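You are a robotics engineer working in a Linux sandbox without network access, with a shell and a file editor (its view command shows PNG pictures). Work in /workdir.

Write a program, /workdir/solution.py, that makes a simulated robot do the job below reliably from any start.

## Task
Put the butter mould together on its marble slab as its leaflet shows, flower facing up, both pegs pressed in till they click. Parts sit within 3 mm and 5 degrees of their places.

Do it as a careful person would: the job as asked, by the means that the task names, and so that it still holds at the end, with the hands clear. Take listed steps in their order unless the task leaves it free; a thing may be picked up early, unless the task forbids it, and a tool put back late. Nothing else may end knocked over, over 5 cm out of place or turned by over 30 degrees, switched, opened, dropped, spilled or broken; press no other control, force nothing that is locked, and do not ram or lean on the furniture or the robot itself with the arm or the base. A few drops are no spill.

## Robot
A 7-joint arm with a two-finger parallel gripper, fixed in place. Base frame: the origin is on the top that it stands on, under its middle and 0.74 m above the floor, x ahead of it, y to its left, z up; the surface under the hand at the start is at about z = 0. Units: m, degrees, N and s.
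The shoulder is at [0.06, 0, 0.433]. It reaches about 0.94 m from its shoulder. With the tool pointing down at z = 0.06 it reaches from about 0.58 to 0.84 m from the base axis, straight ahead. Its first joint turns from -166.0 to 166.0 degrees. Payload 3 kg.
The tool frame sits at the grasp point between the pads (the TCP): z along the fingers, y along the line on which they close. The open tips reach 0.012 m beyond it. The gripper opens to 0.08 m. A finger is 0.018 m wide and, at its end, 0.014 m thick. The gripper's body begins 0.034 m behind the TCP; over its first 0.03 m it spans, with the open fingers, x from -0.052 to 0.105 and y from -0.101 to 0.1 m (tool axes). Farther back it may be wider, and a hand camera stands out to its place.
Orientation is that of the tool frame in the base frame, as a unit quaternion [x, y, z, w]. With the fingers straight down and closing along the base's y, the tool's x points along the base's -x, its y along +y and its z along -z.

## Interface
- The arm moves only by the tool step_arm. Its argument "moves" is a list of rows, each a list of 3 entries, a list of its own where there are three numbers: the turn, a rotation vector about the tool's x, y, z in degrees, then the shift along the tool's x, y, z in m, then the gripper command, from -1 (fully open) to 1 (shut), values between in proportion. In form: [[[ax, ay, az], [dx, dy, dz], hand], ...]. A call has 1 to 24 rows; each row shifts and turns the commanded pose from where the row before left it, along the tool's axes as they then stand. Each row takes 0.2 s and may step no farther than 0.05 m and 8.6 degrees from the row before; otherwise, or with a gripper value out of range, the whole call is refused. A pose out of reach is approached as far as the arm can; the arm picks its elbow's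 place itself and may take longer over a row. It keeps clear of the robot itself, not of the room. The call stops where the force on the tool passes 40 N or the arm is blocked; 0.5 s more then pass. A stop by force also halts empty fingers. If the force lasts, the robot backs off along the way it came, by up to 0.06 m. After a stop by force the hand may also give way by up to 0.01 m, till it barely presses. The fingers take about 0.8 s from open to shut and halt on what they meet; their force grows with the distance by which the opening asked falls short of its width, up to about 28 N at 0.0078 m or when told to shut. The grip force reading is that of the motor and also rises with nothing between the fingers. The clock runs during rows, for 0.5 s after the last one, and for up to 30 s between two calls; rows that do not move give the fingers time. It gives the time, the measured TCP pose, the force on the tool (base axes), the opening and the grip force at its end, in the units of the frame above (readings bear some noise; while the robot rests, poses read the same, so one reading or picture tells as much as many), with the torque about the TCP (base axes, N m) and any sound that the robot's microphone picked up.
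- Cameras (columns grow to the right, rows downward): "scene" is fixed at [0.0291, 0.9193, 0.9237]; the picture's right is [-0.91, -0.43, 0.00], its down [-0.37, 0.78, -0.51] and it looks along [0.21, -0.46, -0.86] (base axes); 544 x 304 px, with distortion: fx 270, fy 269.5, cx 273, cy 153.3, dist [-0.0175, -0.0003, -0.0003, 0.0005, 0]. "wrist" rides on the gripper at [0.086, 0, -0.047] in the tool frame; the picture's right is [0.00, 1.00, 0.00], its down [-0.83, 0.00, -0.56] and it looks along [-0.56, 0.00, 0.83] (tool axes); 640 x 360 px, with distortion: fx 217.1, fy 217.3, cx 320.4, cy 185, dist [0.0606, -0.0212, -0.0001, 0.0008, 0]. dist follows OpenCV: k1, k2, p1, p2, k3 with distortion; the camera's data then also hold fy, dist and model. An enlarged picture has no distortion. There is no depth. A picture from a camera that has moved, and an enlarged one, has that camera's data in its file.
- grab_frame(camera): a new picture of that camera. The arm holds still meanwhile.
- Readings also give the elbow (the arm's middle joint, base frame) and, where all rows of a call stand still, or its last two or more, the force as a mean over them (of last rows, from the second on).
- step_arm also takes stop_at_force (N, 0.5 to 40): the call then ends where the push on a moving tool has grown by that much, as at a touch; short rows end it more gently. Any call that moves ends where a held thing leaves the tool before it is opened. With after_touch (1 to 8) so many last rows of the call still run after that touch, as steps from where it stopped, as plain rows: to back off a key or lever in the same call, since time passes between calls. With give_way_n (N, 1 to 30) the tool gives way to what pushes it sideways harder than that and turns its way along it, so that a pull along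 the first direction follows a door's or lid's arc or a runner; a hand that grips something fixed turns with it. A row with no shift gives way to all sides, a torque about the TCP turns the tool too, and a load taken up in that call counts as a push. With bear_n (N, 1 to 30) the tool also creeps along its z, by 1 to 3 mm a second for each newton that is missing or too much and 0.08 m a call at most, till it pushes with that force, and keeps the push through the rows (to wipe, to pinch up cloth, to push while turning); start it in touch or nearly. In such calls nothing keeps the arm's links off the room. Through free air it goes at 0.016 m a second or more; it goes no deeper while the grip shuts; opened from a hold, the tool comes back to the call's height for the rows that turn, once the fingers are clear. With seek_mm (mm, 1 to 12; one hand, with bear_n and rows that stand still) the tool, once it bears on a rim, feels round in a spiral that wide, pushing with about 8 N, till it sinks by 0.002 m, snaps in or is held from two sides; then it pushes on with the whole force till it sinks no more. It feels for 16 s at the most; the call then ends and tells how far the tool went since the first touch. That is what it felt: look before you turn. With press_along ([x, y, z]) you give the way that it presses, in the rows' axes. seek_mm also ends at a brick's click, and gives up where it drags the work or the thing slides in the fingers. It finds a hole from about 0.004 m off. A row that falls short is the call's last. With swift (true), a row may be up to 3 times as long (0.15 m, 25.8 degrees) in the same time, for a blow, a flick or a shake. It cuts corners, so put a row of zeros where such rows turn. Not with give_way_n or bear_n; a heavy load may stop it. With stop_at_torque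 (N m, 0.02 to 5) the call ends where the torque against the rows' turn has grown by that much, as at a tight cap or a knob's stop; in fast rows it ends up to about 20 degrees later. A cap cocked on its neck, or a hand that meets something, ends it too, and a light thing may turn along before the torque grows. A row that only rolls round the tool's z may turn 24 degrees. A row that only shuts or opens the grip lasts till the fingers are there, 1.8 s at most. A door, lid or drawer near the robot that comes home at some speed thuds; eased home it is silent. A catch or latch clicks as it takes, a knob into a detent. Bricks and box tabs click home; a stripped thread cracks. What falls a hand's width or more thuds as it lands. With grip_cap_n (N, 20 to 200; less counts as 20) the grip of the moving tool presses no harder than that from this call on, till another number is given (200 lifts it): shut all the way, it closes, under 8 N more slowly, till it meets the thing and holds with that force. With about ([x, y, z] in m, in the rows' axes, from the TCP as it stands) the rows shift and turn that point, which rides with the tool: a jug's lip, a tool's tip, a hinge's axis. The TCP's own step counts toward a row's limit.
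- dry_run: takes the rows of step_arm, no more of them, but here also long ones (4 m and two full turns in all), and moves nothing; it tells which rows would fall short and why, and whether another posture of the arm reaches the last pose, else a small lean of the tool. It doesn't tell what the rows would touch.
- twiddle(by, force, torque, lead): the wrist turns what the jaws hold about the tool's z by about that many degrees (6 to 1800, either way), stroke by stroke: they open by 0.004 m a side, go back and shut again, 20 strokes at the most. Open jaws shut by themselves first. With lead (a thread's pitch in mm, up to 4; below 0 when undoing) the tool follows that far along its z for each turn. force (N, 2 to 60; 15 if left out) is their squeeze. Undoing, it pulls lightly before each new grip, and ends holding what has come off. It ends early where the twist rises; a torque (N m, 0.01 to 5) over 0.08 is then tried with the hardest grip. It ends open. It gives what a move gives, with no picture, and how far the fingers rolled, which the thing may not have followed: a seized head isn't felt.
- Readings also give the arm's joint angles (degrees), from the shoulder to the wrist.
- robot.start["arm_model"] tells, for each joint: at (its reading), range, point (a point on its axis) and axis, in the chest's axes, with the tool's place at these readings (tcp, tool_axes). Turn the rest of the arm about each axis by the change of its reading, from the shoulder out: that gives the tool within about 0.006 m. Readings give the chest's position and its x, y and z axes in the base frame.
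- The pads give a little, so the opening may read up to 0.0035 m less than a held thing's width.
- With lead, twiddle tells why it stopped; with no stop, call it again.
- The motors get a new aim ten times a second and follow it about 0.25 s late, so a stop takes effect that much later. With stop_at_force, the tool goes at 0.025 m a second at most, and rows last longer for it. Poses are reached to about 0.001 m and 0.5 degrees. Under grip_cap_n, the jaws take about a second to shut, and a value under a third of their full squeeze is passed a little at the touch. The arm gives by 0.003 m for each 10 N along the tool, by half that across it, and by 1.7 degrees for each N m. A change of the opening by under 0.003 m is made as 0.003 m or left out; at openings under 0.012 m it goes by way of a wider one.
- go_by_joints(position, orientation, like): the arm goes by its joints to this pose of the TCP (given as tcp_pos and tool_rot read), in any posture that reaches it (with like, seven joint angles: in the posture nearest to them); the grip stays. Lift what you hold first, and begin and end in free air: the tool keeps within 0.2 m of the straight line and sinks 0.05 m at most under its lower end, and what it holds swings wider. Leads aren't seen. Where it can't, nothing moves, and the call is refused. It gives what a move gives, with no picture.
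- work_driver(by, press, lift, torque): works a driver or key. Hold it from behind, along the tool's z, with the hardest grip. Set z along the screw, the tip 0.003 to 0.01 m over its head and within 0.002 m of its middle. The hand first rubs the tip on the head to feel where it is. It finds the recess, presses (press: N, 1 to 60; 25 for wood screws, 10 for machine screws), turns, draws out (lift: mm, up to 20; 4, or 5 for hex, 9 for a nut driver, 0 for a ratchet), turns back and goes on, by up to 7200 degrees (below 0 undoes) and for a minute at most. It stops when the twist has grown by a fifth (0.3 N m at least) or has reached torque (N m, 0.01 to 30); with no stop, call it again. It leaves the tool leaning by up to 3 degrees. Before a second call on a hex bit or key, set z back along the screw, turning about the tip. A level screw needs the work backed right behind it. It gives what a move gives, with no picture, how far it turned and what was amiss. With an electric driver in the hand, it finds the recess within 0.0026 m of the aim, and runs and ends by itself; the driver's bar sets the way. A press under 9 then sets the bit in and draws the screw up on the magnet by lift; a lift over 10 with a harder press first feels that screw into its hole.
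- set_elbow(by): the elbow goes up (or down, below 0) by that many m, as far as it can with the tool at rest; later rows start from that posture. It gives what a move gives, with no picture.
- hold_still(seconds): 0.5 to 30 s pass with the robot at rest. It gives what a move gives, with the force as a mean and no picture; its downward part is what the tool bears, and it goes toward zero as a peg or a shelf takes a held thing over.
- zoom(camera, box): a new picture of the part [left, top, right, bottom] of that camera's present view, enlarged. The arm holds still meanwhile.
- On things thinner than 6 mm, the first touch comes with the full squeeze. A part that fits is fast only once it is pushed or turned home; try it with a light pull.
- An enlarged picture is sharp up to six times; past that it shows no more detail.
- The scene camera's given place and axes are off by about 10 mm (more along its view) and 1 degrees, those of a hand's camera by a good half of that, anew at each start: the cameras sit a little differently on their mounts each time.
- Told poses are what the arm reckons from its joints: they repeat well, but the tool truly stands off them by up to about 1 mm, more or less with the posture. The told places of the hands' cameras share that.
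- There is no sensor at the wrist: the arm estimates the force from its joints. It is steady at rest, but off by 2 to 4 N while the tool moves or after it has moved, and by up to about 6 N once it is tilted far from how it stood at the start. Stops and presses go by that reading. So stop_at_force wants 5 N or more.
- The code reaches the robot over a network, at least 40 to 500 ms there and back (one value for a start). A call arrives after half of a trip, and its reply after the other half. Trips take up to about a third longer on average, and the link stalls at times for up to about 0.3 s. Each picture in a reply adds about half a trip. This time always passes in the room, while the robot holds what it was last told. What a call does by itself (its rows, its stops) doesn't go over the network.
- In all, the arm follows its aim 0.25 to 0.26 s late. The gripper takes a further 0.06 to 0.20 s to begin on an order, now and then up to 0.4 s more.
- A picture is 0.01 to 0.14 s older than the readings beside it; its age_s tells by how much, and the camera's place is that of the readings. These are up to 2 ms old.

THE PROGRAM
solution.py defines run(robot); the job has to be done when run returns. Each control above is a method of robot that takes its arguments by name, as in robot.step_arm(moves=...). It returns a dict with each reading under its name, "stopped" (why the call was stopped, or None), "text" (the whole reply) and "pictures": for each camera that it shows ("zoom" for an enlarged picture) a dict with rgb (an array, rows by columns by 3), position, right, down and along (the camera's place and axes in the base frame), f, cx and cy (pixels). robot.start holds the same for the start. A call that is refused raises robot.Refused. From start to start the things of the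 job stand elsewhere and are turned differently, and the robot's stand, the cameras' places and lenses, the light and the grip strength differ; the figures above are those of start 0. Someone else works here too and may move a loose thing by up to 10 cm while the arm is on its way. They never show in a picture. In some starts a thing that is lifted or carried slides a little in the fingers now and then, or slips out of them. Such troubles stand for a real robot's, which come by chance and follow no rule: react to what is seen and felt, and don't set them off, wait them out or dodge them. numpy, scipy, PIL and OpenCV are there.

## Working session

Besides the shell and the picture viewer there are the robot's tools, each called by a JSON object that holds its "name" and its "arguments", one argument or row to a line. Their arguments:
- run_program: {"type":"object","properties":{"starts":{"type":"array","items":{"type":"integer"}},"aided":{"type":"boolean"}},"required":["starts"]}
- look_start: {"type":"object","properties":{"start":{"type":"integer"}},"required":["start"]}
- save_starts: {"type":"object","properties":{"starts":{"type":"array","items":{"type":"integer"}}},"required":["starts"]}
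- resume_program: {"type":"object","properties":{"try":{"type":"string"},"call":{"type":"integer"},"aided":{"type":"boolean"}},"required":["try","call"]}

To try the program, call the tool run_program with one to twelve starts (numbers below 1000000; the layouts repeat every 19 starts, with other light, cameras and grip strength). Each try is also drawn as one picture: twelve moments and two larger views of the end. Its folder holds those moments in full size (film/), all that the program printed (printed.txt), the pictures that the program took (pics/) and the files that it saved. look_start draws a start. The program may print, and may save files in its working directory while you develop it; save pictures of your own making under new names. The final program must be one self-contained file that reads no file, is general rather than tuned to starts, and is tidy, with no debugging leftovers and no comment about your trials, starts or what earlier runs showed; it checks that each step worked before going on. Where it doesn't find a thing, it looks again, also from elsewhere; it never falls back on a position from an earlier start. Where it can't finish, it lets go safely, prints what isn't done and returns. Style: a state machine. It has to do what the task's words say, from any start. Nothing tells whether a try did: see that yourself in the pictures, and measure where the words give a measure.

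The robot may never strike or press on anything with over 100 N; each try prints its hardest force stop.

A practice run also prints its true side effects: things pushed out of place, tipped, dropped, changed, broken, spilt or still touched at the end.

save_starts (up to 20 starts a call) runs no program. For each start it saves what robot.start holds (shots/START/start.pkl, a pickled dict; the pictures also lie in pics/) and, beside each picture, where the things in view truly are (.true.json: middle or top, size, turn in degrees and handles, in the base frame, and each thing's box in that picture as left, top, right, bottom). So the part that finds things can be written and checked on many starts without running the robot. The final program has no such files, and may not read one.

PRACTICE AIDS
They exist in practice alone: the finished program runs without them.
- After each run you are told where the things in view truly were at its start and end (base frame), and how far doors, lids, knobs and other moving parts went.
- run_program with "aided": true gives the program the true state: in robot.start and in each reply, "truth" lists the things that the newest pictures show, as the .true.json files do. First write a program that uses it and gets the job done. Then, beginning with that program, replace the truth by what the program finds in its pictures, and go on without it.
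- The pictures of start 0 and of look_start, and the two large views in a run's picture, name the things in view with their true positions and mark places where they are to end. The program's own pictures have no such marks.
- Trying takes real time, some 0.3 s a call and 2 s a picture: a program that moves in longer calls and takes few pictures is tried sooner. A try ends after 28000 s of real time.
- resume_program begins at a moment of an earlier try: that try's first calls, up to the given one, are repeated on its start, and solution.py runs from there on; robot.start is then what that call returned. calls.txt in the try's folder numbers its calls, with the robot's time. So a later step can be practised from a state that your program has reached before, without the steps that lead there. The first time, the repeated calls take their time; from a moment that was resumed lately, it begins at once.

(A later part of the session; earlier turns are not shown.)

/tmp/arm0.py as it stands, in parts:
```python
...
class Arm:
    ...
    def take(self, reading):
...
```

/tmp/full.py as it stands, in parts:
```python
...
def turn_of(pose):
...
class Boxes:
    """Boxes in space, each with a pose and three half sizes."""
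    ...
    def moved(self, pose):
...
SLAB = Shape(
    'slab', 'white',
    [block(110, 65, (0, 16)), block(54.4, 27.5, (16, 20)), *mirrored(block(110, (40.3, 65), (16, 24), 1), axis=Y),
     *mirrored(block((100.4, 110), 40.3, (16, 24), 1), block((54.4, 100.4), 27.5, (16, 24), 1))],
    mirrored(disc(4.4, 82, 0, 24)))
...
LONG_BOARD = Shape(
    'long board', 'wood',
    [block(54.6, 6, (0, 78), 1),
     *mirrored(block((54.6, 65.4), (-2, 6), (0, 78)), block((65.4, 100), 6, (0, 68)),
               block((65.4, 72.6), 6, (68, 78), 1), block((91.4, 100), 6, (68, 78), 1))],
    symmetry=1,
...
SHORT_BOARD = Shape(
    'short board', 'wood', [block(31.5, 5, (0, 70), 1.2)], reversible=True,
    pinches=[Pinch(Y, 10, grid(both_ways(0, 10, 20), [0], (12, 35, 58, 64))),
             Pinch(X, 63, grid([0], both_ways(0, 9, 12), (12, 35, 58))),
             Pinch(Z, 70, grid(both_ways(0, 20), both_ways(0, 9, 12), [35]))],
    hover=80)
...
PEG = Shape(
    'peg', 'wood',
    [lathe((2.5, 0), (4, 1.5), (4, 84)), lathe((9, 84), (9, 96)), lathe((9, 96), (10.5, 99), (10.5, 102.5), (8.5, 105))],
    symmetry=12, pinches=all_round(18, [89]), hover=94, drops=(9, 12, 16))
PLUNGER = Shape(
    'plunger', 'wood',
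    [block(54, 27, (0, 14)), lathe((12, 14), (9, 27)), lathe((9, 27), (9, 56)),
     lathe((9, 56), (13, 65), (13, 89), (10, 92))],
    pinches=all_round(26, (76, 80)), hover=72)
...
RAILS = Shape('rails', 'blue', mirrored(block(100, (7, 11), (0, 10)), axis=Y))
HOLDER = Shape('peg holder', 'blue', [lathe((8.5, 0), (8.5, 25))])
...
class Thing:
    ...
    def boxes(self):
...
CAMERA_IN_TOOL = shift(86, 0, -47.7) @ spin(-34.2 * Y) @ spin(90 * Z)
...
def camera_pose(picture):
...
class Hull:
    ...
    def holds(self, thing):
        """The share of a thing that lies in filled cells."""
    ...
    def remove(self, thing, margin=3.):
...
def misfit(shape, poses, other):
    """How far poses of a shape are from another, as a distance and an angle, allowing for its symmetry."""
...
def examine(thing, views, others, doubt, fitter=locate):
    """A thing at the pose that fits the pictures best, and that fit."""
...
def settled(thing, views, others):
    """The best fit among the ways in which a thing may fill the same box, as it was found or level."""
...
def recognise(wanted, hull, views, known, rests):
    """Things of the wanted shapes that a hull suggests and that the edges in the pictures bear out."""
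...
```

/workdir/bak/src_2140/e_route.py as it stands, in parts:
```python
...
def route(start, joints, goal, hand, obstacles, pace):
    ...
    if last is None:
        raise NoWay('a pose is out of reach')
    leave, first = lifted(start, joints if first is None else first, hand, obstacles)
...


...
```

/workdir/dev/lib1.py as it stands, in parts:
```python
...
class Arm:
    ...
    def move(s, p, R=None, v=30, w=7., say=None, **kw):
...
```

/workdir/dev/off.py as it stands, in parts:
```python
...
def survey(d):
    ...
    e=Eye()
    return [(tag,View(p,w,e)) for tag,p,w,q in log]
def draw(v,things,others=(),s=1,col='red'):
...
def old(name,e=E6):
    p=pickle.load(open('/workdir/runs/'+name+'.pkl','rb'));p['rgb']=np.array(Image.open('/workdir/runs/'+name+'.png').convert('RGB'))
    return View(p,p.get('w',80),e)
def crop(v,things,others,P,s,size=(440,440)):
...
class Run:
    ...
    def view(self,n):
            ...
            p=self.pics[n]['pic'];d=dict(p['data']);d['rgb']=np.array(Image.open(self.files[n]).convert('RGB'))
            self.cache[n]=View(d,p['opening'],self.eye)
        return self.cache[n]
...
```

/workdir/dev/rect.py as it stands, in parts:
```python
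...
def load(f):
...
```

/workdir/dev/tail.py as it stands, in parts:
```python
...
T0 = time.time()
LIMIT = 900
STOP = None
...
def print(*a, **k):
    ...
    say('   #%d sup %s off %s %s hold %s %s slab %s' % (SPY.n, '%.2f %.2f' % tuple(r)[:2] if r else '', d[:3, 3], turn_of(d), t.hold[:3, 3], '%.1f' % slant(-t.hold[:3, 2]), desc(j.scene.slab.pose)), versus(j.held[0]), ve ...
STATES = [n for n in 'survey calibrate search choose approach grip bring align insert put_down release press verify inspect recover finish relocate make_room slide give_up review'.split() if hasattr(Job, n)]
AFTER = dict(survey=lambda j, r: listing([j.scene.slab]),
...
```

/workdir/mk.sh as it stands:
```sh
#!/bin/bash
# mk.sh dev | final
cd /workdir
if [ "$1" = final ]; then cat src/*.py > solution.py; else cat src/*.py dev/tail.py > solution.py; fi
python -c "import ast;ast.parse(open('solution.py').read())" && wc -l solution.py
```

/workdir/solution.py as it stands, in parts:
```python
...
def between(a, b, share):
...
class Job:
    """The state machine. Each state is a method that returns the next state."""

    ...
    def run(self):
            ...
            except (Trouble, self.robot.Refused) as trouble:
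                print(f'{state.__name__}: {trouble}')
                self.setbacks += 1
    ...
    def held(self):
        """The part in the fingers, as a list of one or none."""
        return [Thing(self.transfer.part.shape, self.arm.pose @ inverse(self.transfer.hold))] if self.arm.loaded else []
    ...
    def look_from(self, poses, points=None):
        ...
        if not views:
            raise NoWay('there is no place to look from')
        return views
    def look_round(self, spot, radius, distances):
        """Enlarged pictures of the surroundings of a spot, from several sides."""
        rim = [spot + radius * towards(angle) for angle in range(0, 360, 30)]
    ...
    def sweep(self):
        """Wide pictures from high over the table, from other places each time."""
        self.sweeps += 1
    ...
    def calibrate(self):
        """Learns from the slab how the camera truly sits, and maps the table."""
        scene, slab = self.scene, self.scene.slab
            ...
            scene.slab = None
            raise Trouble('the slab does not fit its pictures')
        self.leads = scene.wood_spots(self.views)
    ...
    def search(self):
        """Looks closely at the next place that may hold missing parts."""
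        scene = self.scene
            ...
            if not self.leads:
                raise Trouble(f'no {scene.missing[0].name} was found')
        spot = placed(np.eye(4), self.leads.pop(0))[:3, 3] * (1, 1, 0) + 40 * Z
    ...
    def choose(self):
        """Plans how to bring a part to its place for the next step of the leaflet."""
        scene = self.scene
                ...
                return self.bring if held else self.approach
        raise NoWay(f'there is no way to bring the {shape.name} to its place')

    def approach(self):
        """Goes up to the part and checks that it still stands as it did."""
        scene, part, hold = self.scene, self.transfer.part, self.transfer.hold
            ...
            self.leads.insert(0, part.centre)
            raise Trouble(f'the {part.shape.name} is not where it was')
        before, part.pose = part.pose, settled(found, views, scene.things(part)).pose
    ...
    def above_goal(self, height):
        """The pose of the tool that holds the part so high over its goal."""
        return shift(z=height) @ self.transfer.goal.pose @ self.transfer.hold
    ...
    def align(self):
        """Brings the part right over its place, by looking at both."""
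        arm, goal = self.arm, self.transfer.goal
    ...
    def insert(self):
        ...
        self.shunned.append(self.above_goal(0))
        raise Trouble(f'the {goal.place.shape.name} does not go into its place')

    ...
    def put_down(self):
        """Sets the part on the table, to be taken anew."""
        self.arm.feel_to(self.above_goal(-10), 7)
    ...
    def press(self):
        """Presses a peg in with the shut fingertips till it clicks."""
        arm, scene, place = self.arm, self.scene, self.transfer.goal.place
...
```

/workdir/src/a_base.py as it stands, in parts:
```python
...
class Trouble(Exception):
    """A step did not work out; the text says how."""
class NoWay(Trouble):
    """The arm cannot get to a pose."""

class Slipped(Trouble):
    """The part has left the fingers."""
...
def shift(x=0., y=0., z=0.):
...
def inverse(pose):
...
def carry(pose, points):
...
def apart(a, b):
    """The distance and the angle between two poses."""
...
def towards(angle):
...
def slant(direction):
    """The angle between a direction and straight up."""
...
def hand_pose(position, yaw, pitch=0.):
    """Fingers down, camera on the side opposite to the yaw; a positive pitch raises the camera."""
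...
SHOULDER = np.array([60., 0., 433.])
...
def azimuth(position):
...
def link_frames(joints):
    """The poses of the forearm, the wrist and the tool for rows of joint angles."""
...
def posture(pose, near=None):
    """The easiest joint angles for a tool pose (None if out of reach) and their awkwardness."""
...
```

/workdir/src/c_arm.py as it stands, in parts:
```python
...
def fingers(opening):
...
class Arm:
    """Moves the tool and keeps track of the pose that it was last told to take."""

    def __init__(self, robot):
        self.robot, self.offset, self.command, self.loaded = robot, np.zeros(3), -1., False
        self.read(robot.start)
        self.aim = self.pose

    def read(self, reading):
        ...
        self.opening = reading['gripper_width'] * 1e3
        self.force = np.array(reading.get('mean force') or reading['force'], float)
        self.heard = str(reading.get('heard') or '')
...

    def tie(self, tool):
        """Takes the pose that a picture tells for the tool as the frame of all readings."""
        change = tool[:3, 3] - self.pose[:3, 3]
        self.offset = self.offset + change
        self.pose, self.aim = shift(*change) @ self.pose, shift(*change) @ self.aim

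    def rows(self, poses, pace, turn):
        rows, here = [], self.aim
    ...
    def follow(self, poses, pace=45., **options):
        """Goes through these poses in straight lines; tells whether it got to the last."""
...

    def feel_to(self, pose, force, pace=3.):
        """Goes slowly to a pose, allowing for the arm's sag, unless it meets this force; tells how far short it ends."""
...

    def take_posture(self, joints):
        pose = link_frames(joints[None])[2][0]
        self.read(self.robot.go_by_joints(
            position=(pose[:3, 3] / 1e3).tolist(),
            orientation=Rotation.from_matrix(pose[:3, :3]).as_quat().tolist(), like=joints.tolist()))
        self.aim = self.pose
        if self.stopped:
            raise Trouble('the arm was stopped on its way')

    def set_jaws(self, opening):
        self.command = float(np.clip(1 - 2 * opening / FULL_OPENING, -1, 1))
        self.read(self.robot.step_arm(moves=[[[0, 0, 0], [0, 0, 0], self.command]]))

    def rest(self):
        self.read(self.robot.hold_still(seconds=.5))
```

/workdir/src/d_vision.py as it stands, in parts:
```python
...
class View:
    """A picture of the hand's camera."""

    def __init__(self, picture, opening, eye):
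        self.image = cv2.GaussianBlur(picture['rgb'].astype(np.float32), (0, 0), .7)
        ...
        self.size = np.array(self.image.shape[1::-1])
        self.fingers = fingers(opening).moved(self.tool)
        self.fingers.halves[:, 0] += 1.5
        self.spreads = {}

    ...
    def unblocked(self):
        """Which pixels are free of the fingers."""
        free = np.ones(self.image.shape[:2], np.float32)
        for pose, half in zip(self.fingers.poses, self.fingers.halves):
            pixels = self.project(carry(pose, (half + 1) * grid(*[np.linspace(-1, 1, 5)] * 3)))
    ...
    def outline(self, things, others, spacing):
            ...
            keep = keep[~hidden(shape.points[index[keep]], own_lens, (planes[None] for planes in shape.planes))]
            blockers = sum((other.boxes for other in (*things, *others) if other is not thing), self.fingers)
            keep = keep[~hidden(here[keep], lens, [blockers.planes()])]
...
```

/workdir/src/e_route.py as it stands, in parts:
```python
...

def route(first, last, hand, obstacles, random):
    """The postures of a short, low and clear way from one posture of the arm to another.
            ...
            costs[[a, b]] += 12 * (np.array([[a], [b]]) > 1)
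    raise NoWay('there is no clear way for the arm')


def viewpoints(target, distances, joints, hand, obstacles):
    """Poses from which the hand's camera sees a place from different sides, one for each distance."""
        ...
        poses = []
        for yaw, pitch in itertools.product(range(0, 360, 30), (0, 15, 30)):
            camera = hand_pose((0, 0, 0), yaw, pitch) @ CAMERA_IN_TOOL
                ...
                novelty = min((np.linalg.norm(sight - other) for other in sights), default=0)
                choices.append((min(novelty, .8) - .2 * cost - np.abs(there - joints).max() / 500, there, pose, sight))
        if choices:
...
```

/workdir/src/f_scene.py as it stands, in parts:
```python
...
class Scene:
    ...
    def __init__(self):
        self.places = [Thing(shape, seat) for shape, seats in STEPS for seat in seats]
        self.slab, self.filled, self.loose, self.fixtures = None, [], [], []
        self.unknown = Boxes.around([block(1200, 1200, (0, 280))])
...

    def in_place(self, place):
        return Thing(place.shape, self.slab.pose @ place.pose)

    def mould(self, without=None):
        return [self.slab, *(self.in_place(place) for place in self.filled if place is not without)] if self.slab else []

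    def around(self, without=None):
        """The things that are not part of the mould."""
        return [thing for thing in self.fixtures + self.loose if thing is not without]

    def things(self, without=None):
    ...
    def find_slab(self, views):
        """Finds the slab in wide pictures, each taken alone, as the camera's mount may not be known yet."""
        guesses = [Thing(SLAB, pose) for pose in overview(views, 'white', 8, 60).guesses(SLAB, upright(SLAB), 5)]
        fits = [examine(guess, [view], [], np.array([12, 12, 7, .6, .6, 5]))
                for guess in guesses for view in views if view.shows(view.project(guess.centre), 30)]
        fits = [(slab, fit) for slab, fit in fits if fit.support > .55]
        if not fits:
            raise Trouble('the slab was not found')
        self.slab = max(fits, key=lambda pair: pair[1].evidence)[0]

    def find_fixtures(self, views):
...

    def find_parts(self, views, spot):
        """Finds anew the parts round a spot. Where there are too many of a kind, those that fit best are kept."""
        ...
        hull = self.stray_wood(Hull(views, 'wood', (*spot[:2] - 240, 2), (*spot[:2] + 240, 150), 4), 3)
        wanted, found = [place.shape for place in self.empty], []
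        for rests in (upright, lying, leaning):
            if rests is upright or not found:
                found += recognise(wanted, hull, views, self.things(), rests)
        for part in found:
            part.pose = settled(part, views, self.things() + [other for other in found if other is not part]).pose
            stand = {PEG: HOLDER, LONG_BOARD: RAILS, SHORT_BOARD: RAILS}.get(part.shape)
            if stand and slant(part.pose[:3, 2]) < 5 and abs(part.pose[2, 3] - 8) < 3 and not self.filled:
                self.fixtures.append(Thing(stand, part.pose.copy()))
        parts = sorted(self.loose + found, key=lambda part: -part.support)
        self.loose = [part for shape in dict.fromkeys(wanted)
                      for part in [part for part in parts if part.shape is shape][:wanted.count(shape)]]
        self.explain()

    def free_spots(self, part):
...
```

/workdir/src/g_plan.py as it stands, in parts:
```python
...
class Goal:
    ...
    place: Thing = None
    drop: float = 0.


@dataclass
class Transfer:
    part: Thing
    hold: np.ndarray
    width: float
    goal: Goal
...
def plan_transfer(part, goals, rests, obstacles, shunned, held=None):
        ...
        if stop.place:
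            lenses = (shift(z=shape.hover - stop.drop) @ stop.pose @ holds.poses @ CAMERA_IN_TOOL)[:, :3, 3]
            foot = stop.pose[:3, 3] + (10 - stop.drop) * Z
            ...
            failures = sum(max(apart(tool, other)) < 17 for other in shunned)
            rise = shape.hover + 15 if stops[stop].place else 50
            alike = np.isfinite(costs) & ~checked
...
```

```bash
cd /workdir && cut -c1-230 runs/013_start6/printed.txt | head -120; sed -n '/def run/,$p' runs/013_start6/solution.py | head -70
```

```text
yoke1 [59.7, 1.4, -25.0, 162.0, 23.2, 39.9, 13.5] [59.7, 1.4, -25.0, 162.0, 23.2, 39.9, 13.5] [279.8 180.6 179.8]
grip [280.5 180.5  42.1] F [-0.5, 2.1, 2.4] T [-0.22, 0.03, 0.04] w 17.0 34.2  
down err [0.5 0.2 6.6] [-0.  -0.   0.2] [310.5 398.2 108.6] F [-0.2, 1.1, 0.2] T [-0.06, 0.01, -0.02] w 17.0 33.9 stopped in row 8: the force on the tool  
open [310.3 398.3 108.7] F [-0.1, 1.8, -0.2] T [-0.11, 0.0, 0.04] w 30.0 0.1  
yoke2 [54.3, -1.9, -28.3, 166.1, 15.7, 39.5, 12.2] [54.3, -1.9, -28.3, 166.1, 15.7, 39.5, 12.2] [279.9 131.1 179.7]
grip [280.4 130.2  41.1] F [-0.4, 0.1, -0.7] T [-0.07, 0.1, 0.06] w 17.0 33.9  
down err [-0.1  0.3  6.7] [ 0.  -0.  -0.2] [309.9 562.3 108.7] F [1.1, 1.1, 0.3] T [-0.17, 0.12, 0.06] w 17.0 34.1 stopped in row 8: the force on the tool  
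open [310.  562.3 108.8] F [1.1, 1.1, -0.2] T [-0.14, 0.14, 0.02] w 30.0 0.1  
peg1 [62.8, -11.4, -36.0, 163.4, -15.3, 26.9, 41.1] [62.8, -11.4, -36.0, 163.4, -15.3, 26.9, 41.1] [369.  180.1 241.3]
grip [369.2 180.1 100.6] F [-0.2, 0.9, -2.0] T [-0.22, 0.07, -0.09] w 18.1 34.0  
down err [ 0.3 -0.3 42.4] [0.1 0.2 0.3] [310.3 397.7 147.4] F [0.2, 0.6, 0.5] T [-0.15, 0.03, 0.06] w 17.8 34.0 stopped in row 13: the force on the tool 
press err [0.1 0.1 2. ] [ 0.1  0.2 -0.3] [310.3 397.8 147.4] F [-0.2, 0.3, 4.5] T [-0.28, 0.06, 0.02] w 17.8 34.2  
press err [-0.4  0.3  1.2] [ 0.  -0.2  0.2] [309.9 398.1 146.6] F [-1.1, -1.0, 7.5] T [-0.27, 0.22, 0.03] w 17.8 33.5  
press err [0.2 0.  1.1] [ 0.1 -0.1  0.2] [310.1 398.1 145.7] F [-0.2, -0.5, 12.4] T [-0.31, 0.12, -0.01] w 17.8 34.2  
press err [0.2 0.1 1.5] [ 0.1  0.  -0.3] [310.3 398.2 145.2] F [0.4, -1.2, 14.9] T [-0.36, 0.19, -0.04] w 17.8 33.9  
press err [ 0.4 -0.7 -2.8] [-0.3  0.3  0.2] [310.7 397.5 140.4] F [0.3, -1.0, 8.8] T [-0.22, -0.01, -0.12] w 17.8 33.8  
press err [-0.6  0.4  0. ] [-0.1 -0.2  0. ] [310.1 397.9 138.4] F [-1.5, -0.4, 9.2] T [-0.14, 0.22, -0.07] w 17.8 33.1  
press err [-0.2  0.4  0.4] [-0.1 -0.3  0. ] [309.9 398.3 136.8] F [-0.9, 0.0, 9.7] T [-0.13, 0.09, -0.08] w 17.8 34.1  
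press err [ 0.8 -0.1 -0.2] [0.  0.2 0. ] [310.7 398.2 134.6] F [-0.2, 0.6, 9.7] T [-0.12, 0.0, -0.13] w 17.8 34.0  
press err [0.3 0.  0. ] [0.  0.3 0. ] [311.  398.2 132.6] F [-0.6, 0.1, 8.7] T [-0.02, 0.08, -0.18] w 17.8 33.9  
press err [-0.8  0.   0.3] [ 0.  -0.1  0. ] [310.2 398.2 130.9] F [-0.6, 1.4, 8.8] T [-0.12, 0.15, -0.14] w 17.8 33.7  
press err [ 0.1 -0.1 -0.2] [ 0.  -0.2  0. ] [310.3 398.1 128.7] F [-1.1, 0.9, 9.0] T [-0.08, 0.04, -0.14] w 17.8 34.1  
press err [-0.2 -0.1  0.3] [ 0.  -0.2  0. ] [310.1 398.  127. ] F [-0.7, 0.6, 9.2] T [-0.05, 0.04, -0.16] w 17.8 33.9  
press err [ 0.5  0.1 -0.8] [0.  0.2 0. ] [310.6 398.1 124.2] F [0.6, 0.4, 9.4] T [0.01, -0.05, -0.17] w 17.8 33.9  
press err [-0.6  0.2  0.6] [ 0.1 -0.3 -0.1] [310.  398.3 122.8] F [-1.1, 1.1, 9.8] T [-0.16, -0.06, -0.14] w 17.8 34.2  
open [310.  398.1 122.3] F [-0.2, 1.4, 1.3] T [-0.18, -0.05, -0.13] w 35.9 0.1  
None err [ 0.1 -0.9 -3.6] [ 0.5  0.2 -0. ] [310.1 397.2 178.7] F [-0.4, 1.4, 0.0] T [-0.07, 0.02, -0.11] w 35.9 0.1  
peg2 [62.8, -16.6, -47.0, 166.6, -26.0, 27.3, 40.2] [50.1, -14.0, -31.9, 167.2, -16.1, 25.8, 33.3] [370.6 130.5 238.5]
grip [370.  129.8 100. ] F [0.5, 0.7, 0.2] T [-0.22, 0.05, 0.02] w 18.1 34.0  
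down err [ 0.1  0.9 84. ] [ 0.3  0.1 -0.1] [310.1 562.9 189. ] F [0.7, 0.0, 0.7] T [-0.18, 0.01, -0.06] w 18.1 34.3 stopped in row 5: the force on the tool  
press err [ 0.3 -0.3  2. ] [-0.2  0.3 -0.1] [310.4 562.6 189. ] F [-0.3, -1.2, 4.5] T [-0.31, -0.07, -0.07] w 18.1 33.8  
press err [-0.2  0.7  1.9] [0.1 0.  0.5] [310.2 563.3 188.9] F [-2.2, -1.4, 7.1] T [-0.28, -0.09, -0.07] w 18.1 33.8  
press err [0.  0.1 2. ] [0.1 0.  0. ] [310.2 563.4 188.9] F [-1.4, -1.6, 11.1] T [-0.31, -0.06, -0.05] w 18.1 34.1  
press err [0.4 0.1 1.9] [-0.3 -0.2  0. ] [310.6 563.5 188.8] F [-1.6, -2.2, 15.9] T [-0.47, 0.06, -0.09] w 18.1 34.1  
press err [0.2 1.2 2.1] [ 0.1 -0.1  0.1] [310.8 564.7 188.9] F [-1.9, -2.0, 18.3] T [-0.42, 0.0, -0.09] w 18.1 33.9  
press err [-0.2  0.7  2.1] [-0.1 -0.2 -0.3] [310.6 565.4 189. ] F [-2.3, -1.7, 21.1] T [-0.37, 0.02, -0.09] w 18.1 34.4  
press err [1.3 0.7 1.8] [-0.3  0.3  0.1] [311.9 566.1 188.8] F [-1.0, -2.5, 24.2] T [-0.25, 0.0, -0.18] w 18.1 34.5  
press err [-0.3  0.4  2. ] [-0.2 -0.1  0.1] [311.6 566.5 188.8] F [-2.3, -1.4, 27.4] T [-0.3, 0.06, -0.22] w 18.1 33.9  
press err [0.7 0.8 1.9] [ 0.   0.2 -0.3] [312.3 567.3 188.7] F [-2.8, 0.0, 30.5] T [-0.34, 0.0, -0.16] w 18.1 33.8  
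press err [-0.5  0.4  1.7] [-0.1 -0.3  0.2] [311.8 567.7 188.4] F [-3.5, 0.1, 32.9] T [-0.4, -0.14, -0.15] w 18.1 33.7  
press err [0.3 0.1 2. ] [-0.3 -0.3  0.2] [312.1 567.8 188.4] F [-3.7, 0.1, 36.6] T [-0.32, -0.11, -0.18] w 18.1 33.9  
press err [ 0.2 -0.5  0.4] [ 0.3  0.  -0.2] [312.3 567.3 186.8] F [-0.6, 0.1, -0.4] T [-0.12, -0.01, -0.08] w 18.1 34.0 stopped in row 1: the force on the tool  {'stops so far': '1, the hardest at 40 N'}
press err [0.2 0.6 2.9] [-0.1 -0.2  0.5] [312.5 567.9 187.7] F [-0.9, -0.5, 3.2] T [-0.22, 0.02, 0.0] w 18.1 33.6  {'stops so far': '1, the hardest at 40 N'}
press err [0.8 0.4 1.5] [ 0.1  0.3 -0.1] [313.3 568.3 187.2] F [-1.4, -2.2, 5.6] T [-0.37, 0.01, 0.03] w 18.1 34.3  {'stops so far': '1, the hardest at 40 N'}
open [313.  568.1 187. ] F [-1.5, 0.4, -0.1] T [0.01, -0.04, 0.04] w 35.9 0.1  {'stops so far': '1, the hardest at 40 N'}
def run(robot):
    A = Arm(robot)
    tr(A, 'yoke1', V(280,180,41), tool(0,25), 40, V(310,480-82,105), tool(0,25), 34, pics=True,zup=180); release(A, 30); A.shots('yoke1_done')
    tr(A, 'yoke2', V(280,130,41), tool(0,25), 40, V(310,480+82,105), tool(0,25), 34, pics=True,zup=180); release(A, 30); A.shots('yoke2_done')
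    tr(A, 'peg1', V(370,180,100), tool(0), 40, V(310,480-82,108), tool(0), 92, zup=240, pics=True)
    for i in range(14): A.move(A.p-[0,0,2], tool(0), v=2, say='press')
    release(A, 36); A.shots('peg1_done')
    tr(A, 'peg2', V(370,130,100), tool(0), 40, V(310,480+82,108), tool(0), 92, zup=240, pics=True)
    for i in range(14): A.move(A.p-[0,0,2], tool(0), v=2, say='press')
    release(A, 36); A.shots('peg2_done')
```

```bash
cd /workdir && cp -r src bak/src_0040 && python - <<'E'
import re
def sub(f,a,b,n=1):
    s=open(f).read(); assert s.count(a)>=1,(f,a); open(f,'w').write(s.replace(a,b) if n==0 else s.replace(a,b,n))
# View takes the boxes that block it
sub('src/d_vision.py','''    """A picture of the hand's camera."""

    def __init__(self, picture, opening, eye):''','''    """A picture of the hand's camera; some boxes that ride with the tool are in its way."""

    def __init__(self, picture, in_the_way, eye):''')
sub('src/d_vision.py','''        self.fingers = fingers(opening).moved(self.tool)
        self.fingers.halves[:, 0] += 1.5
''','''        self.hand = Boxes(self.tool @ in_the_way.poses, in_the_way.halves + 1.5 * X)
''')
sub('src/d_vision.py','''"""Which pixels are free of the fingers."""''','''"""Which pixels are free of the hand."""''')
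sub('src/d_vision.py','zip(self.fingers.poses, self.fingers.halves)','zip(self.hand.poses, self.hand.halves)')
sub('src/d_vision.py','if other is not thing), self.fingers)','if other is not thing), self.hand)')
sub('dev/off.py','View(p,w,e)','View(p,fingers(w),e)')
sub('dev/off.py',"View(p,p.get('w',80),e)","View(p,fingers(p.get('w',80)),e)")
sub('dev/off.py',"View(d,p['opening'],self.eye)","View(d,fingers(p['opening']),self.eye)")
# arm
sub('src/c_arm.py','''    def feel_to(self''','''    def move(self, pose, pace=20.):
        """Goes straight to a pose through free air, unless it is there already."""
        far, angle = apart(self.aim, pose)
        if (far > 2.5 or angle > 1) and not self.follow([pose], pace):
            raise Trouble('the arm was stopped on its way')

    def feel_to(self''')
sub('src/c_arm.py','''    def take_posture(self, joints):
        pose = link_frames(joints[None])[2][0]
        self.read(self.robot.go_by_joints(
            position=(pose[:3, 3] / 1e3).tolist(),
            orientation=Rotation.from_matrix(pose[:3, :3]).as_quat().tolist(), like=joints.tolist()))
        self.aim = self.pose
        if self.stopped:
''','''    def take_posture(self, joints):
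        """Turns the joints to these angles; where the robot refuses that, the tool is led the same way."""
        way = link_frames(np.linspace(self.joints, joints, 7))[2][1:]
        try:
            self.read(self.robot.go_by_joints(
                position=(way[-1, :3, 3] / 1e3).tolist(),
                orientation=Rotation.from_matrix(way[-1, :3, :3]).as_quat().tolist(), like=joints.tolist()))
            self.aim = self.pose
        except self.robot.Refused:
            self.follow(way)
        if self.stopped:
''')
sub('src/c_arm.py','''

    def rest(self):
        self.read(self.robot.hold_still(seconds=.5))''','')
# viewpoints with variety
sub('src/e_route.py','def viewpoints(target, distances, joints, hand, obstacles):','def viewpoints(target, distances, joints, hand, obstacles, random):')
sub('src/e_route.py','itertools.product(range(0, 360, 30), (0, 15, 30))','itertools.product(np.arange(0, 360, 30) + random.uniform(0, 30), (0, 15, 30))')
sub('src/e_route.py',"np.abs(there - joints).max() / 500, there","np.abs(there - joints).max() / 500 + random.uniform(0, .1), there")
E
cat > src/h_job.py <<'E'


# ------------------------------------------------------------------------------------------ job

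MOST_SETBACKS = 30
SEEN = .5
PLACE_TOLERANCE = np.array([3., 5.])


class Job:
    """The state machine. Each state is a method that returns the next state."""

    def __init__(self, robot):
        self.robot, self.arm, self.eye, self.scene = robot, Arm(robot), Eye(), Scene()
        self.random = np.random.default_rng(0)
        self.wide = View(robot.start['pictures']['wrist'], fingers(self.arm.opening), self.eye)
        self.arm.tie(self.wide.tool)
        self.views, self.leads, self.shunned = [], [], []
        self.transfer, self.calibrated, self.setbacks, self.sweeps, self.tries = None, False, 0, 0, 0

    def run(self):
        state = self.survey
        while state and self.setbacks < MOST_SETBACKS:
            try:
                state = state()
            except (Trouble, self.robot.Refused) as trouble:
                print(f'{state.__name__}: {trouble}')
                self.setbacks += 1
                state = self.recover(trouble)
        self.wind_up()

    def recover(self, trouble):
        """The state that gets the job going again."""
        if isinstance(trouble, SlabLost) or not self.calibrated:
            return self.survey
        if isinstance(trouble, Slipped):
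            self.leads = [self.arm.pose[:3, 3]]
            return self.inspect if np.linalg.norm((self.leads[0] - self.scene.slab.centre)[:2]) < 220 else self.choose
        if self.transfer:
            self.shunned.append((self.transfer.goal if self.arm.loaded else self.transfer.part).pose @ self.transfer.hold)
        return self.inspect if isinstance(trouble, Stuck) else self.choose

    def wind_up(self):
        """Sets down what may still be in the fingers, takes the hand clear and tells what is not done."""
        arm = self.arm
        if arm.loaded:
            with suppress(Trouble, self.robot.Refused):
                part = self.held[0]
                goals = rest_goals(self.scene, part, part.shape.stances)
                self.transfer = plan_transfer(part, goals, [], self.scene.obstacles(), [], self.transfer) or self.transfer
                if not self.transfer.goal.place:
                    self.go(self.above_goal(30))
        with suppress(Trouble, self.robot.Refused):
            if arm.loaded:
                arm.feel_to(shift(z=-arm.pose[2, 3]) @ arm.pose, 7)
                self.let_go()
            arm.move(shift(z=max(0, 240 - arm.aim[2, 3])) @ arm.aim)
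        for place in self.scene.empty:
            print(f'not done: a {place.shape.name} is not in its place')
        for place in self.scene.unpressed:
            print(f'not done: a {place.shape.name} is not pressed home')

    # ------------------------------------------------------------------------- moving and looking

    @property
    def held(self):
        """The part in the fingers, as a list of one or none."""
        return [Thing(self.transfer.part.shape, self.arm.pose @ inverse(self.transfer.hold))] if self.arm.loaded else []

    def with_held(self, boxes):
        """Some boxes of the tool together with those of the part that it holds."""
        return sum((part.boxes.moved(inverse(self.arm.pose)) for part in self.held), boxes)

    @property
    def hand(self):
        return self.with_held(hand_boxes(self.arm.opening))

    def go(self, goal, then=None):
        """Rises till the hand is clear, goes over by the joints and comes down to a pose, ready for the next one."""
        arm, hand, obstacles = self.arm, self.hand, self.scene.obstacles()
        last = posture(goal, None if then is None else posture(then)[0])[0]
        if last is None:
            raise NoWay('a pose is out of reach')
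        arm.move(lifted(arm.aim, arm.joints, hand, obstacles)[0])
        for joints in route(arm.joints, lifted(goal, last, hand, obstacles)[1], hand, obstacles, self.random):
            arm.take_posture(joints)
        arm.move(goal)

    def picture(self, points=None, show_held=False):
        """A picture of the hand's camera at rest, enlarged round some points if they are given."""
        time.sleep(.35)
        if points is None:
            picture = self.robot.grab_frame(camera='wrist')['pictures']['wrist']
        else:
            picture = self.robot.zoom(camera='wrist', box=self.wide.box_round(points, self.arm.pose))['pictures']['zoom']
        in_the_way = fingers(self.arm.opening)
        return View(picture, in_the_way if show_held else self.with_held(in_the_way), self.eye)

    def look_from(self, poses, points=None):
        views = []
        for pose in poses:
            with suppress(NoWay):
                self.go(pose)
                views.append(self.picture(points))
        if not views:
            raise NoWay('there is no place to look from')
        return views

    def look_round(self, spot, radius, distances):
        """Enlarged pictures of the surroundings of a spot, from several sides."""
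        rim = np.array([spot + radius * towards(angle) for angle in range(0, 360, 30)])
        return self.look_from(viewpoints(spot, distances, self.arm.joints, self.hand, self.scene.obstacles(), self.random), rim)

    def sweep(self):
        """Wide pictures from high over the table, from other places each time."""
        self.sweeps += 1
        angles = np.arange(-84, 85, 28) + 14 * (self.sweeps % 3 - 1)
        stops = zip(angles, itertools.cycle([(380, 30), (540, 25)][::(-1) ** self.sweeps]))
        poses = [hand_pose(SHOULDER * (1, 1, 0) + reach * towards(angle) + 400 * Z, angle, pitch) for angle, (reach, pitch) in stops]
        self.views = self.look_from(poses[::-1] if azimuth(self.arm.pose[:3, 3]) > 0 else poses)

    # ------------------------------------------------------------------------------------ finding

    def survey(self):
        """Looks over the whole table for the slab."""
        self.sweep()
        self.scene.find_slab(self.views)
        return self.inspect if self.calibrated else self.calibrate

    def calibrate(self):
        """Learns from the slab how the camera truly sits, and maps the table."""
        scene, slab = self.scene, self.scene.slab
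        near = self.look_round(slab.centre, 150, (440, 440, 440))
        self.eye.mount = np.eye(4)
        self.eye.mount, slab.pose = first_mount(slab, near, [])
        if self.eye.calibrate(slab, near, [], (4, 2.5)) > SEEN * .7:
            scene.find_fixtures(self.views + near)
            scene.map_table(self.views)
            near += self.look_round(slab.centre, 130, (280, 280, 200))
            self.calibrated = self.eye.calibrate(slab, near + self.views, scene.around(), (3, 2, 1.5)) > SEEN
        if not self.calibrated:
            raise SlabLost('the slab does not fit its pictures')
        self.leads = scene.wood_spots(self.views)
        return self.search

    def search(self):
        """Looks closely at the next place that may hold missing parts."""
        scene = self.scene
        if not self.leads:
            self.setbacks += 4
            self.sweep()
            scene.find_fixtures(self.views)
            self.leads = scene.wood_spots(self.views)
        if not self.leads:
            raise Trouble(f'no {scene.missing[0].name} was found')
        spot = self.leads.pop(0) * (1, 1, 0) + 40 * Z
        scene.find_parts(self.look_round(spot, 190, (360, 360, 360)), spot, thorough=self.setbacks > 0)
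        if not scene.missing:
            self.leads = []
        return self.search if scene.missing and (self.leads or self.sweeps < 2) else self.choose

    # ------------------------------------------------------------------------------------- taking

    def choose(self):
        """Plans how to bring a part to its place for the next step of the leaflet."""
        scene, held = self.scene, self.transfer if self.arm.loaded else None
        if scene.unpressed and not held:
            return self.press
        if not scene.empty:
            return self.inspect
        shape = scene.empty[0].shape
        parts = self.held or [part for part in scene.loose if part.shape is shape]
        if not parts or (self.leads and not held):
            return self.search
        if parts[0].shape is shape:
            goals, via = seat_goals(scene, [place for place in scene.empty if place.shape is shape]), shape.stances
        else:
            goals, via = rest_goals(scene, parts[0], parts[0].shape.stances), []
        plans = []
        for stances in ([], via):
            if not any(plan.cost < 8 for plan in plans):
                plans += filter(None, (plan_transfer(part, goals, rest_goals(scene, part, stances), scene.obstacles(part), self.shunned, held)
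                                       for part in parts))
        if not plans:
            self.setbacks += 4
            self.leads = [part.centre for part in parts if not held]
            raise NoWay(f'there is no way to bring the {shape.name} to its place')
        self.transfer, self.tries = min(plans, key=lambda plan: plan.cost), 0
        return self.bring if held else self.approach

    def approach(self):
        """Goes up to the part and checks that it still stands as it did."""
        scene, part, hold = self.scene, self.transfer.part, self.transfer.hold
        self.arm.set_jaws(self.transfer.width + TAKING_SPARE)
        self.go(part.pose @ hold @ shift(z=-STAND_OFF), part.pose @ hold)
        views = [self.picture(carry(part.pose, 1.2 * part.shape.corners - .2 * part.shape.centre))]
        found, fit = examine(part, views, scene.things(part), np.array([4, 4, 1, 1, 1, 3]))
        if fit.support < SEEN:
            scene.loose.remove(part)
            self.leads.insert(0, part.centre)
            raise Trouble(f'the {part.shape.name} is not where it was')
        before, part.pose = part.pose, settled(found, views, scene.things(part)).pose
        if max(misfit(part.shape, part.pose, before)) > 6:
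            raise Trouble(f'the {part.shape.name} has shifted')
        return self.grip

    def grip(self):
        arm, transfer = self.arm, self.transfer
        part, tool = transfer.part, transfer.part.pose @ transfer.hold
        arm.move(tool @ shift(z=-STAND_OFF))
        if not arm.reaches(tool):
            raise NoWay(f'the {part.shape.name} is out of reach')
        if arm.feel_to(tool, 9, 5) < 3:
            arm.set_jaws(0)
            arm.loaded = abs(arm.opening + .6 - transfer.width) < 3.5
        if not arm.loaded:
            arm.set_jaws(transfer.width + TAKING_SPARE)
            arm.move(tool @ shift(z=-STAND_OFF), 15)
            self.leads = [part.centre]
            raise Trouble(f'the fingers did not close squarely on the {part.shape.name}')
        self.scene.loose.remove(part)
        return self.bring

    # ------------------------------------------------------------------------------------ placing

    def above_goal(self, height):
        """The pose of the tool that holds the part so high over its goal."""
        return shift(z=height) @ self.transfer.goal.pose @ self.transfer.hold

    def bring(self):
        goal = self.transfer.goal
        self.go(self.above_goal(goal.hover + 15), self.above_goal(0))
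        return self.align if goal.place else self.put_down

    def measure(self):
        """Finds how the part sits in the fingers and where the mould stands."""
        scene, transfer, part = self.scene, self.transfer, self.held[0]
        both = np.concatenate([carry(pose, part.shape.corners) for pose in (part.pose, scene.in_place(transfer.goal.place).pose)])
        views = [self.picture(None, True), self.picture(both, True)]
        self.arm.tie(views[-1].tool)
        part, turn = self.held[0], 4 if part.shape is PLUNGER else .7
        for doubt in ((3, 1, 3, .7, 4, turn), (9, 1, 9, 1.5, 12, turn)):
            in_hand = locate([part], views, scene.things(), self.arm.pose, np.array(doubt))
            if in_hand.support > SEEN + .1:
                break
        if in_hand.support < SEEN * .7:
            raise Trouble(f'the {part.shape.name} cannot be made out in the fingers')
        part.pose = in_hand.motion @ part.pose
        transfer.hold = inverse(part.pose) @ self.arm.pose
        mould = locate(scene.mould(), views, [part, *scene.around()], shift(*scene.slab.centre), np.array([2, 2, 1.5, .2, .2, 1]))
        if mould.support < SEEN:
            raise Stuck('the mould does not look as it should')
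        scene.slab.pose, transfer.goal.pose = mould.motion @ scene.slab.pose, mould.motion @ transfer.goal.pose
        return in_hand.support, mould.support

    def align(self):
        """Brings the part right over its place, by looking at both."""
        arm, transfer = self.arm, self.transfer
        for _ in range(5):
            before = transfer.hold
            self.measure()
            if max(apart(before, transfer.hold)) > 7:
                self.setbacks += 1
                return self.choose
            over = self.above_goal(transfer.goal.hover - 4)
            if max(apart(arm.pose, over)) < .6:
                break
            arm.feel_to(over, 9, 5)
        return self.insert

    def insert(self):
        """Lowers the part into its place. A peg needs a firm push once it is in its hole."""
        arm, goal = self.arm, self.transfer.goal
        stages = [(60, 8), (0, 30)] if goal.place.shape is PEG else [(0 if goal.drop else -1.5, 9)]
        if all(arm.feel_to(self.above_goal(height), force) < 2 + (height < 0) * 1.5 + force / 15 for height, force in stages):
            return self.release
        arm.follow([self.above_goal(goal.hover)], 10)
        self.tries += 1
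        if self.tries < 3:
            return self.align
        raise Stuck(f'the {goal.place.shape.name} does not go into its place')

    def let_go(self):
        arm = self.arm
        arm.loaded = False
        arm.set_jaws(self.transfer.width + LEAVING_SPARE)
        arm.follow([arm.aim @ shift(z=-STAND_OFF)], 12)

    def put_down(self):
        """Sets the part on the table, to be taken anew."""
        self.arm.feel_to(self.above_goal(-10), 7)
        self.scene.loose += self.held
        self.let_go()
        return self.choose

    def release(self):
        place = self.transfer.goal.place
        self.let_go()
        self.scene.filled.append(place)
        if place.shape is PEG:
            self.scene.unpressed.append(place)
            return self.press
        return self.verify

    def press(self):
        """Presses a peg in with the shut fingertips till it clicks."""
        arm, scene, place = self.arm, self.scene, self.scene.unpressed[0]
        arm.set_jaws(0)
        tool = fingertips_on(carry(scene.in_place(place).pose, PEG.size * Z), scene.obstacles())
        self.go(shift(z=32) @ tool, tool)
        arm.feel_to(shift(z=-14) @ tool, 34, 2)
        home = 'snap' in arm.heard or arm.pose[2, 3] < tool[2, 3] + 3
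        print('press', arm.heard, arm.stopped, (arm.pose - tool)[:3, 3], arm.force)
        arm.follow([shift(z=45) @ tool], 15)
        if not home:
            self.setbacks += 3
            raise Stuck('the peg does not click')
        scene.unpressed.remove(place)
        return self.choose

    # ----------------------------------------------------------------------------------- checking

    def astray(self, place, views):
        """Whether the pictures show that the part of a place is not in it."""
        scene = self.scene
        part, others = scene.in_place(place), scene.mould(place) + scene.around()
        found, fit = examine(part, views, others, np.array([2, 2, 5 if place in scene.unpressed else 2, 1.5, 1.5, 2]))
        off = np.array(misfit(part.shape, found.pose, part.pose))
        print('check', part.shape.name, (inverse(part.pose) @ found.pose)[:3, 3].round(1), round(off[1], 1), round(fit.support, 2), round(fit.evidence))
        if fit.support < SEEN:
            return fit.evidence < -5
        return (off > PLACE_TOLERANCE + (20 * (place in scene.unpressed), 0)).any()

    def verify(self):
        """Checks from where the hand is that the part has stayed in its place."""
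        place = self.transfer.goal.place
        view = self.picture(carry(self.scene.in_place(place).pose, 1.2 * place.shape.corners - .2 * place.shape.centre))
        return self.inspect if self.astray(place, [view]) else self.choose

    def inspect(self):
        """Checks from several sides where the slab is, and that all that was put on it is in its place."""
        scene = self.scene
        views = self.look_round(scene.slab.centre + 40 * Z, 140, (280, 280, 280))
        slab, fit = examine(scene.slab, views, scene.mould()[1:] + scene.around(), np.array([4, 4, 1, .2, .2, 2]))
        if fit.support < SEEN:
            raise SlabLost('the slab is not where it was')
        scene.slab = slab
        for place in [place for place in scene.filled if self.astray(place, views)]:
            print(f'inspect: a {place.shape.name} is not in its place')
            scene.vacate(place)
            self.leads, self.setbacks = [slab.centre], self.setbacks + 2
        return self.choose if scene.empty or scene.unpressed else None


def run(robot):
    Job(robot).run()
E
python - <<'E'
def sub(f,a,b,n=1):
    s=open(f).read(); assert s.count(a)>=1,(f,a); open(f,'w').write(s.replace(a,b) if n==0 else s.replace(a,b,n))
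import os; os.chdir('/workdir')
sub('src/a_base.py','''class Slipped(Trouble):''','''class Stuck(Trouble):
    """Something is wrong at the mould."""


class SlabLost(Trouble):
    """The pictures do not show the slab where it should be."""


class Slipped(Trouble):''')
sub('src/g_plan.py','''    drop: float = 0.

''','''    drop: float = 0.

    @property
    def hover(self):
        """How far above it the part is still clear."""
        return self.place.shape.hover - self.drop if self.place else 15.

''')
sub('src/g_plan.py','shift(z=shape.hover - stop.drop) @','shift(z=stop.hover) @')
sub('src/g_plan.py','rise = shape.hover + 15 if stops[stop].place else 50','rise = max(50, stops[stop].hover + 15)')
sub('src/f_scene.py',"self.slab, self.filled, self.loose, self.fixtures = None, [], [], []","self.slab, self.filled, self.unpressed, self.loose, self.fixtures = None, [], [], [], []")
sub('src/f_scene.py','''    def in_place(self, place):
        return Thing(place.shape, self.slab.pose @ place.pose)

    def mould(self, without=None):
        return [self.slab, *(self.in_place(place) for place in self.filled if place is not without)] if self.slab else []
''','''    def in_place(self, place):
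        return Thing(place.shape, self.slab.pose @ place.pose)

    def vacate(self, place):
        self.filled.remove(place)
        self.unpressed = [other for other in self.unpressed if other is not place]

    def mould(self, without=None):
        return [self.slab, *(self.in_place(place) for place in self.filled if place is not without)] if self.slab else []
''')
sub('src/f_scene.py','''        """Finds the slab in wide pictures, each taken alone, as the camera's mount may not be known yet."""
        guesses = [Thing(SLAB, pose) for pose in overview(views, 'white', 8, 60).guesses(SLAB, upright(SLAB), 5)]
        fits = [examine(guess, [view], [], np.array([12, 12, 7, .6, .6, 5]))
                for guess in guesses for view in views if view.shows(view.project(guess.centre), 30)]
        fits = [(slab, fit) for slab, fit in fits if fit.support > .55]
        if not fits:
            raise Trouble('the slab was not found')
        self.slab = max(fits, key=lambda pair: pair[1].evidence)[0]
''','''        """Finds the slab with what is on it in wide pictures, each taken alone, as the camera's mount may not be known yet."""
        guesses = overview(views, 'white', 8, 60).guesses(SLAB, upright(SLAB), 5)
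        fits = []
        for pose in (guess @ half for guess in guesses for half in SLAB.symmetries[:1 + bool(self.filled)]):
            mould = [Thing(SLAB, pose), *(Thing(place.shape, pose @ place.pose) for place in self.filled)]
            fits += [(pose, locate(mould, [view], [], shift(*mould[0].centre), np.array([12, 12, 7, .6, .6, 5])))
                     for view in views if view.shows(view.project(mould[0].centre), 30)]
        fits = [(pose, fit) for pose, fit in fits if fit.support > .55]
        if not fits:
            raise SlabLost('the slab was not found')
        pose, fit = max(fits, key=lambda pair: pair[1].evidence)
        self.slab = Thing(SLAB, fit.motion @ pose)
''')
sub('src/f_scene.py','def find_parts(self, views, spot):','def find_parts(self, views, spot, thorough):')
sub('src/f_scene.py','''        wanted, found = [place.shape for place in self.empty], []
        for rests in (upright, lying, leaning):
            if rests is upright or not found:
                found += recognise(wanted, hull, views, self.things(), rests)
        for part in found:
            part.pose = settled(part, views, self.things() + [other for other in found if other is not part]).pose
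            stand = {PEG: HOLDER, LONG_BOARD: RAILS, SHORT_BOARD: RAILS}.get(part.shape)
            if stand and slant(part.pose[:3, 2]) < 5 and abs(part.pose[2, 3] - 8) < 3 and not self.filled:
                self.fixtures.append(Thing(stand, part.pose.copy()))
        parts = sorted(self.loose + found, key=lambda part: -part.support)
        self.loose = [part for shape in dict.fromkeys(wanted)
                      for part in [part for part in parts if part.shape is shape][:wanted.count(shape)]]
        self.explain()
''','''        wanted = [place.shape for place in self.empty]
        for rests in (upright, lying, leaning)[:3 if thorough else 1]:
            found = recognise(wanted if rests is upright else self.missing, hull, views, self.things(), rests)
            for part in found:
                part.pose = settled(part, views, self.things() + [other for other in found if other is not part]).pose
                stand = {PEG: HOLDER, LONG_BOARD: RAILS, SHORT_BOARD: RAILS}.get(part.shape)
                if stand and slant(part.pose[:3, 2]) < 5 and abs(part.pose[2, 3] - 8) < 3 and not self.filled:
                    self.fixtures.append(Thing(stand, part.pose.copy()))
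            parts = sorted(self.loose + found, key=lambda part: -part.support)
            self.loose = [part for shape in dict.fromkeys(wanted)
                          for part in [part for part in parts if part.shape is shape][:wanted.count(shape)]]
        self.explain()
''')
sub('src/e_route.py',"    raise NoWay('there is no clear way for the arm')\n","    if tries > 1:\n        return route(first, last, hand, obstacles, random, tries - 1)\n    raise NoWay('there is no clear way for the arm')\n")
sub('src/e_route.py',"def route(first, last, hand, obstacles, random):","def route(first, last, hand, obstacles, random, tries=3):")
sub('dev/tail.py',"LIMIT = 900","LIMIT = 3600")
sub('dev/tail.py',"STATES = [n for n in 'survey calibrate search choose approach grip bring align insert put_down release press verify inspect recover finish relocate make_room slide give_up review'.split()","STATES = [n for n in 'survey calibrate search choose approach grip bring align insert put_down release press verify inspect wind_up make_room slide'.split()")
E
./mk.sh dev
```

```text
1882 solution.py
```

```bash
cd /workdir/dev && cat > v2.py <<'E'
from off import *
for run in ('022_start7','021_start6'):
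    L=pickle.load(open(f'/workdir/runs/{run}/log.pkl','rb'))
    D=[]
    for a,b in zip(L,L[1:]):
        if 'pic' in b and a['call']=='hold_still':
            tool=camera_pose(b['pic']['data'])@inverse(CAMERA_IN_TOOL)
            p=shift(*np.multiply(a['reply']['tcp_pos'],1e3));p[:3,:3]=Rotation.from_quat(a['reply']['tool_rot']).as_matrix()
            D.append([*(tool-p)[:3,3],*(inverse(p)@tool)[:3,3],*turn_of(inverse(p)@tool)])
    D=np.array(D);print(run,len(D),'\n',D.mean(0),'\n',D.std(0));print(D[:8])
print(L[6]['reply'].keys(),L[5]['reply'].keys())
E
python v2.py
```

```text
022_start7 20 
 [ 0.66 -1.08  0.21 -0.2  -0.31 -0.3  -0.01 -0.02  0.13] 
 [0.23 0.24 0.15 0.82 0.86 0.36 0.06 0.05 0.04]
[[ 0.76 -1.11  0.    0.93 -0.87  0.43 -0.06 -0.02  0.05]
 [ 0.64 -1.02  0.09  0.47 -1.1   0.18 -0.07  0.04  0.13]
 [ 0.74 -0.7   0.13 -0.24 -0.96 -0.26 -0.07  0.03  0.11]
 [ 0.86 -1.13  0.11 -0.69 -1.13 -0.52 -0.06 -0.04  0.12]
 [ 0.63 -1.32  0.15 -1.01 -0.87 -0.63  0.1   0.01  0.14]
 [ 0.63 -1.39  0.19 -1.2  -0.25 -0.91  0.04  0.01  0.11]
 [ 0.55 -1.25  0.43 -1.    0.42 -0.94  0.06  0.01  0.08]
 [ 0.44 -1.07  0.33 -0.06  1.14 -0.36 -0.01 -0.1   0.15]]
021_start6 213 
 [-0.38  0.92  0.1  -0.18  0.13 -0.09 -0.   -0.02 -0.  ] 
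 [0.21 0.2  0.15 0.72 0.68 0.25 0.05 0.05 0.04]
[[-0.68  0.85 -0.05 -0.72  0.76 -0.28 -0.04 -0.09  0.  ]
 [-0.63  0.74  0.23 -0.11  0.94 -0.33 -0.03 -0.02  0.01]
 [-0.42  1.13  0.15 -0.08  1.19 -0.21 -0.06 -0.08  0.04]
 [-0.38  0.91  0.33  0.49  0.91 -0.1  -0.1   0.03  0.02]
 [-0.44  0.58  0.05  0.62  0.31  0.23  0.03 -0.09 -0.02]
 [-0.21  0.85  0.09  0.76  0.3   0.34 -0.04  0.03  0.02]
 [-0.25  0.69 -0.06  0.62 -0.17  0.36 -0.05 -0.05  0.01]
 [-0.3   0.83  0.18  0.59 -0.68 -0.02 -0.01  0.03  0.  ]]
dict_keys(['stopped', 'taken', 'truth']) dict_keys(['stopped', 't', 'tcp_pos', 'tool_rot', 'force', 'mean force', 'torque', 'gripper_width', 'grip_force', 'joint angles', 'elbow', 'chest position', 'chest axes', 'truth'])
```

```bash
cd /workdir && cat > dev/sub.py <<'E'
import os; os.chdir('/workdir')
def sub(f,a,b,n=1):
    s=open(f).read(); assert s.count(a)>=1,(f,a); open(f,'w').write(s.replace(a,b) if n==0 else s.replace(a,b,n))
E
python - <<'E'
import sys; sys.path.insert(0,'/workdir/dev')
from sub import sub
sub('src/c_arm.py','''    """Moves the tool and keeps track of the pose that it was last told to take."""

    def __init__(self, robot):
        self.robot, self.offset, self.command, self.loaded = robot, np.zeros(3), -1., False
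        self.read(robot.start)
''','''    """Moves the tool and keeps track of the pose that it was last told to take. Poses are those of the pictures."""

    def __init__(self, robot):
        self.robot, self.command, self.loaded = robot, -1., False
        tool = camera_pose(robot.start['pictures']['wrist']) @ inverse(CAMERA_IN_TOOL)
        self.offset = tool[:3, 3] - np.multiply(robot.start['tcp_pos'], 1e3)
        self.read(robot.start)
''')
sub('src/c_arm.py','''    def tie(self, tool):
        """Takes the pose that a picture tells for the tool as the frame of all readings."""
        change = tool[:3, 3] - self.pose[:3, 3]
        self.offset = self.offset + change
        self.pose, self.aim = shift(*change) @ self.pose, shift(*change) @ self.aim

''','')
sub('src/c_arm.py','position=(way[-1, :3, 3] / 1e3).tolist()','position=((way[-1, :3, 3] - self.offset) / 1e3).tolist()')
sub('src/c_arm.py',"np.array(reading.get('mean force') or reading['force'], float)","np.array(reading['force'], float)")
sub('src/h_job.py',"        self.arm.tie(self.wide.tool)\n","")
sub('src/h_job.py','''        return View(picture, in_the_way if show_held else self.with_held(in_the_way), self.eye)
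''','''        view = View(picture, in_the_way if show_held else self.with_held(in_the_way), self.eye)
        self.arm.pose = view.tool
        return view
''')
sub('src/h_job.py','''        self.arm.tie(views[-1].tool)
''','')
sub('src/c_arm.py','''            self.aim = self.pose
        except self.robot.Refused:''','''            self.aim = between(way[-1], self.pose, bool(self.stopped))
        except self.robot.Refused:''')
E
./mk.sh dev; python -m pyflakes solution.py 2>&1 | head
```

```text
1878 solution.py
python3.13: No module named pyflakes
```

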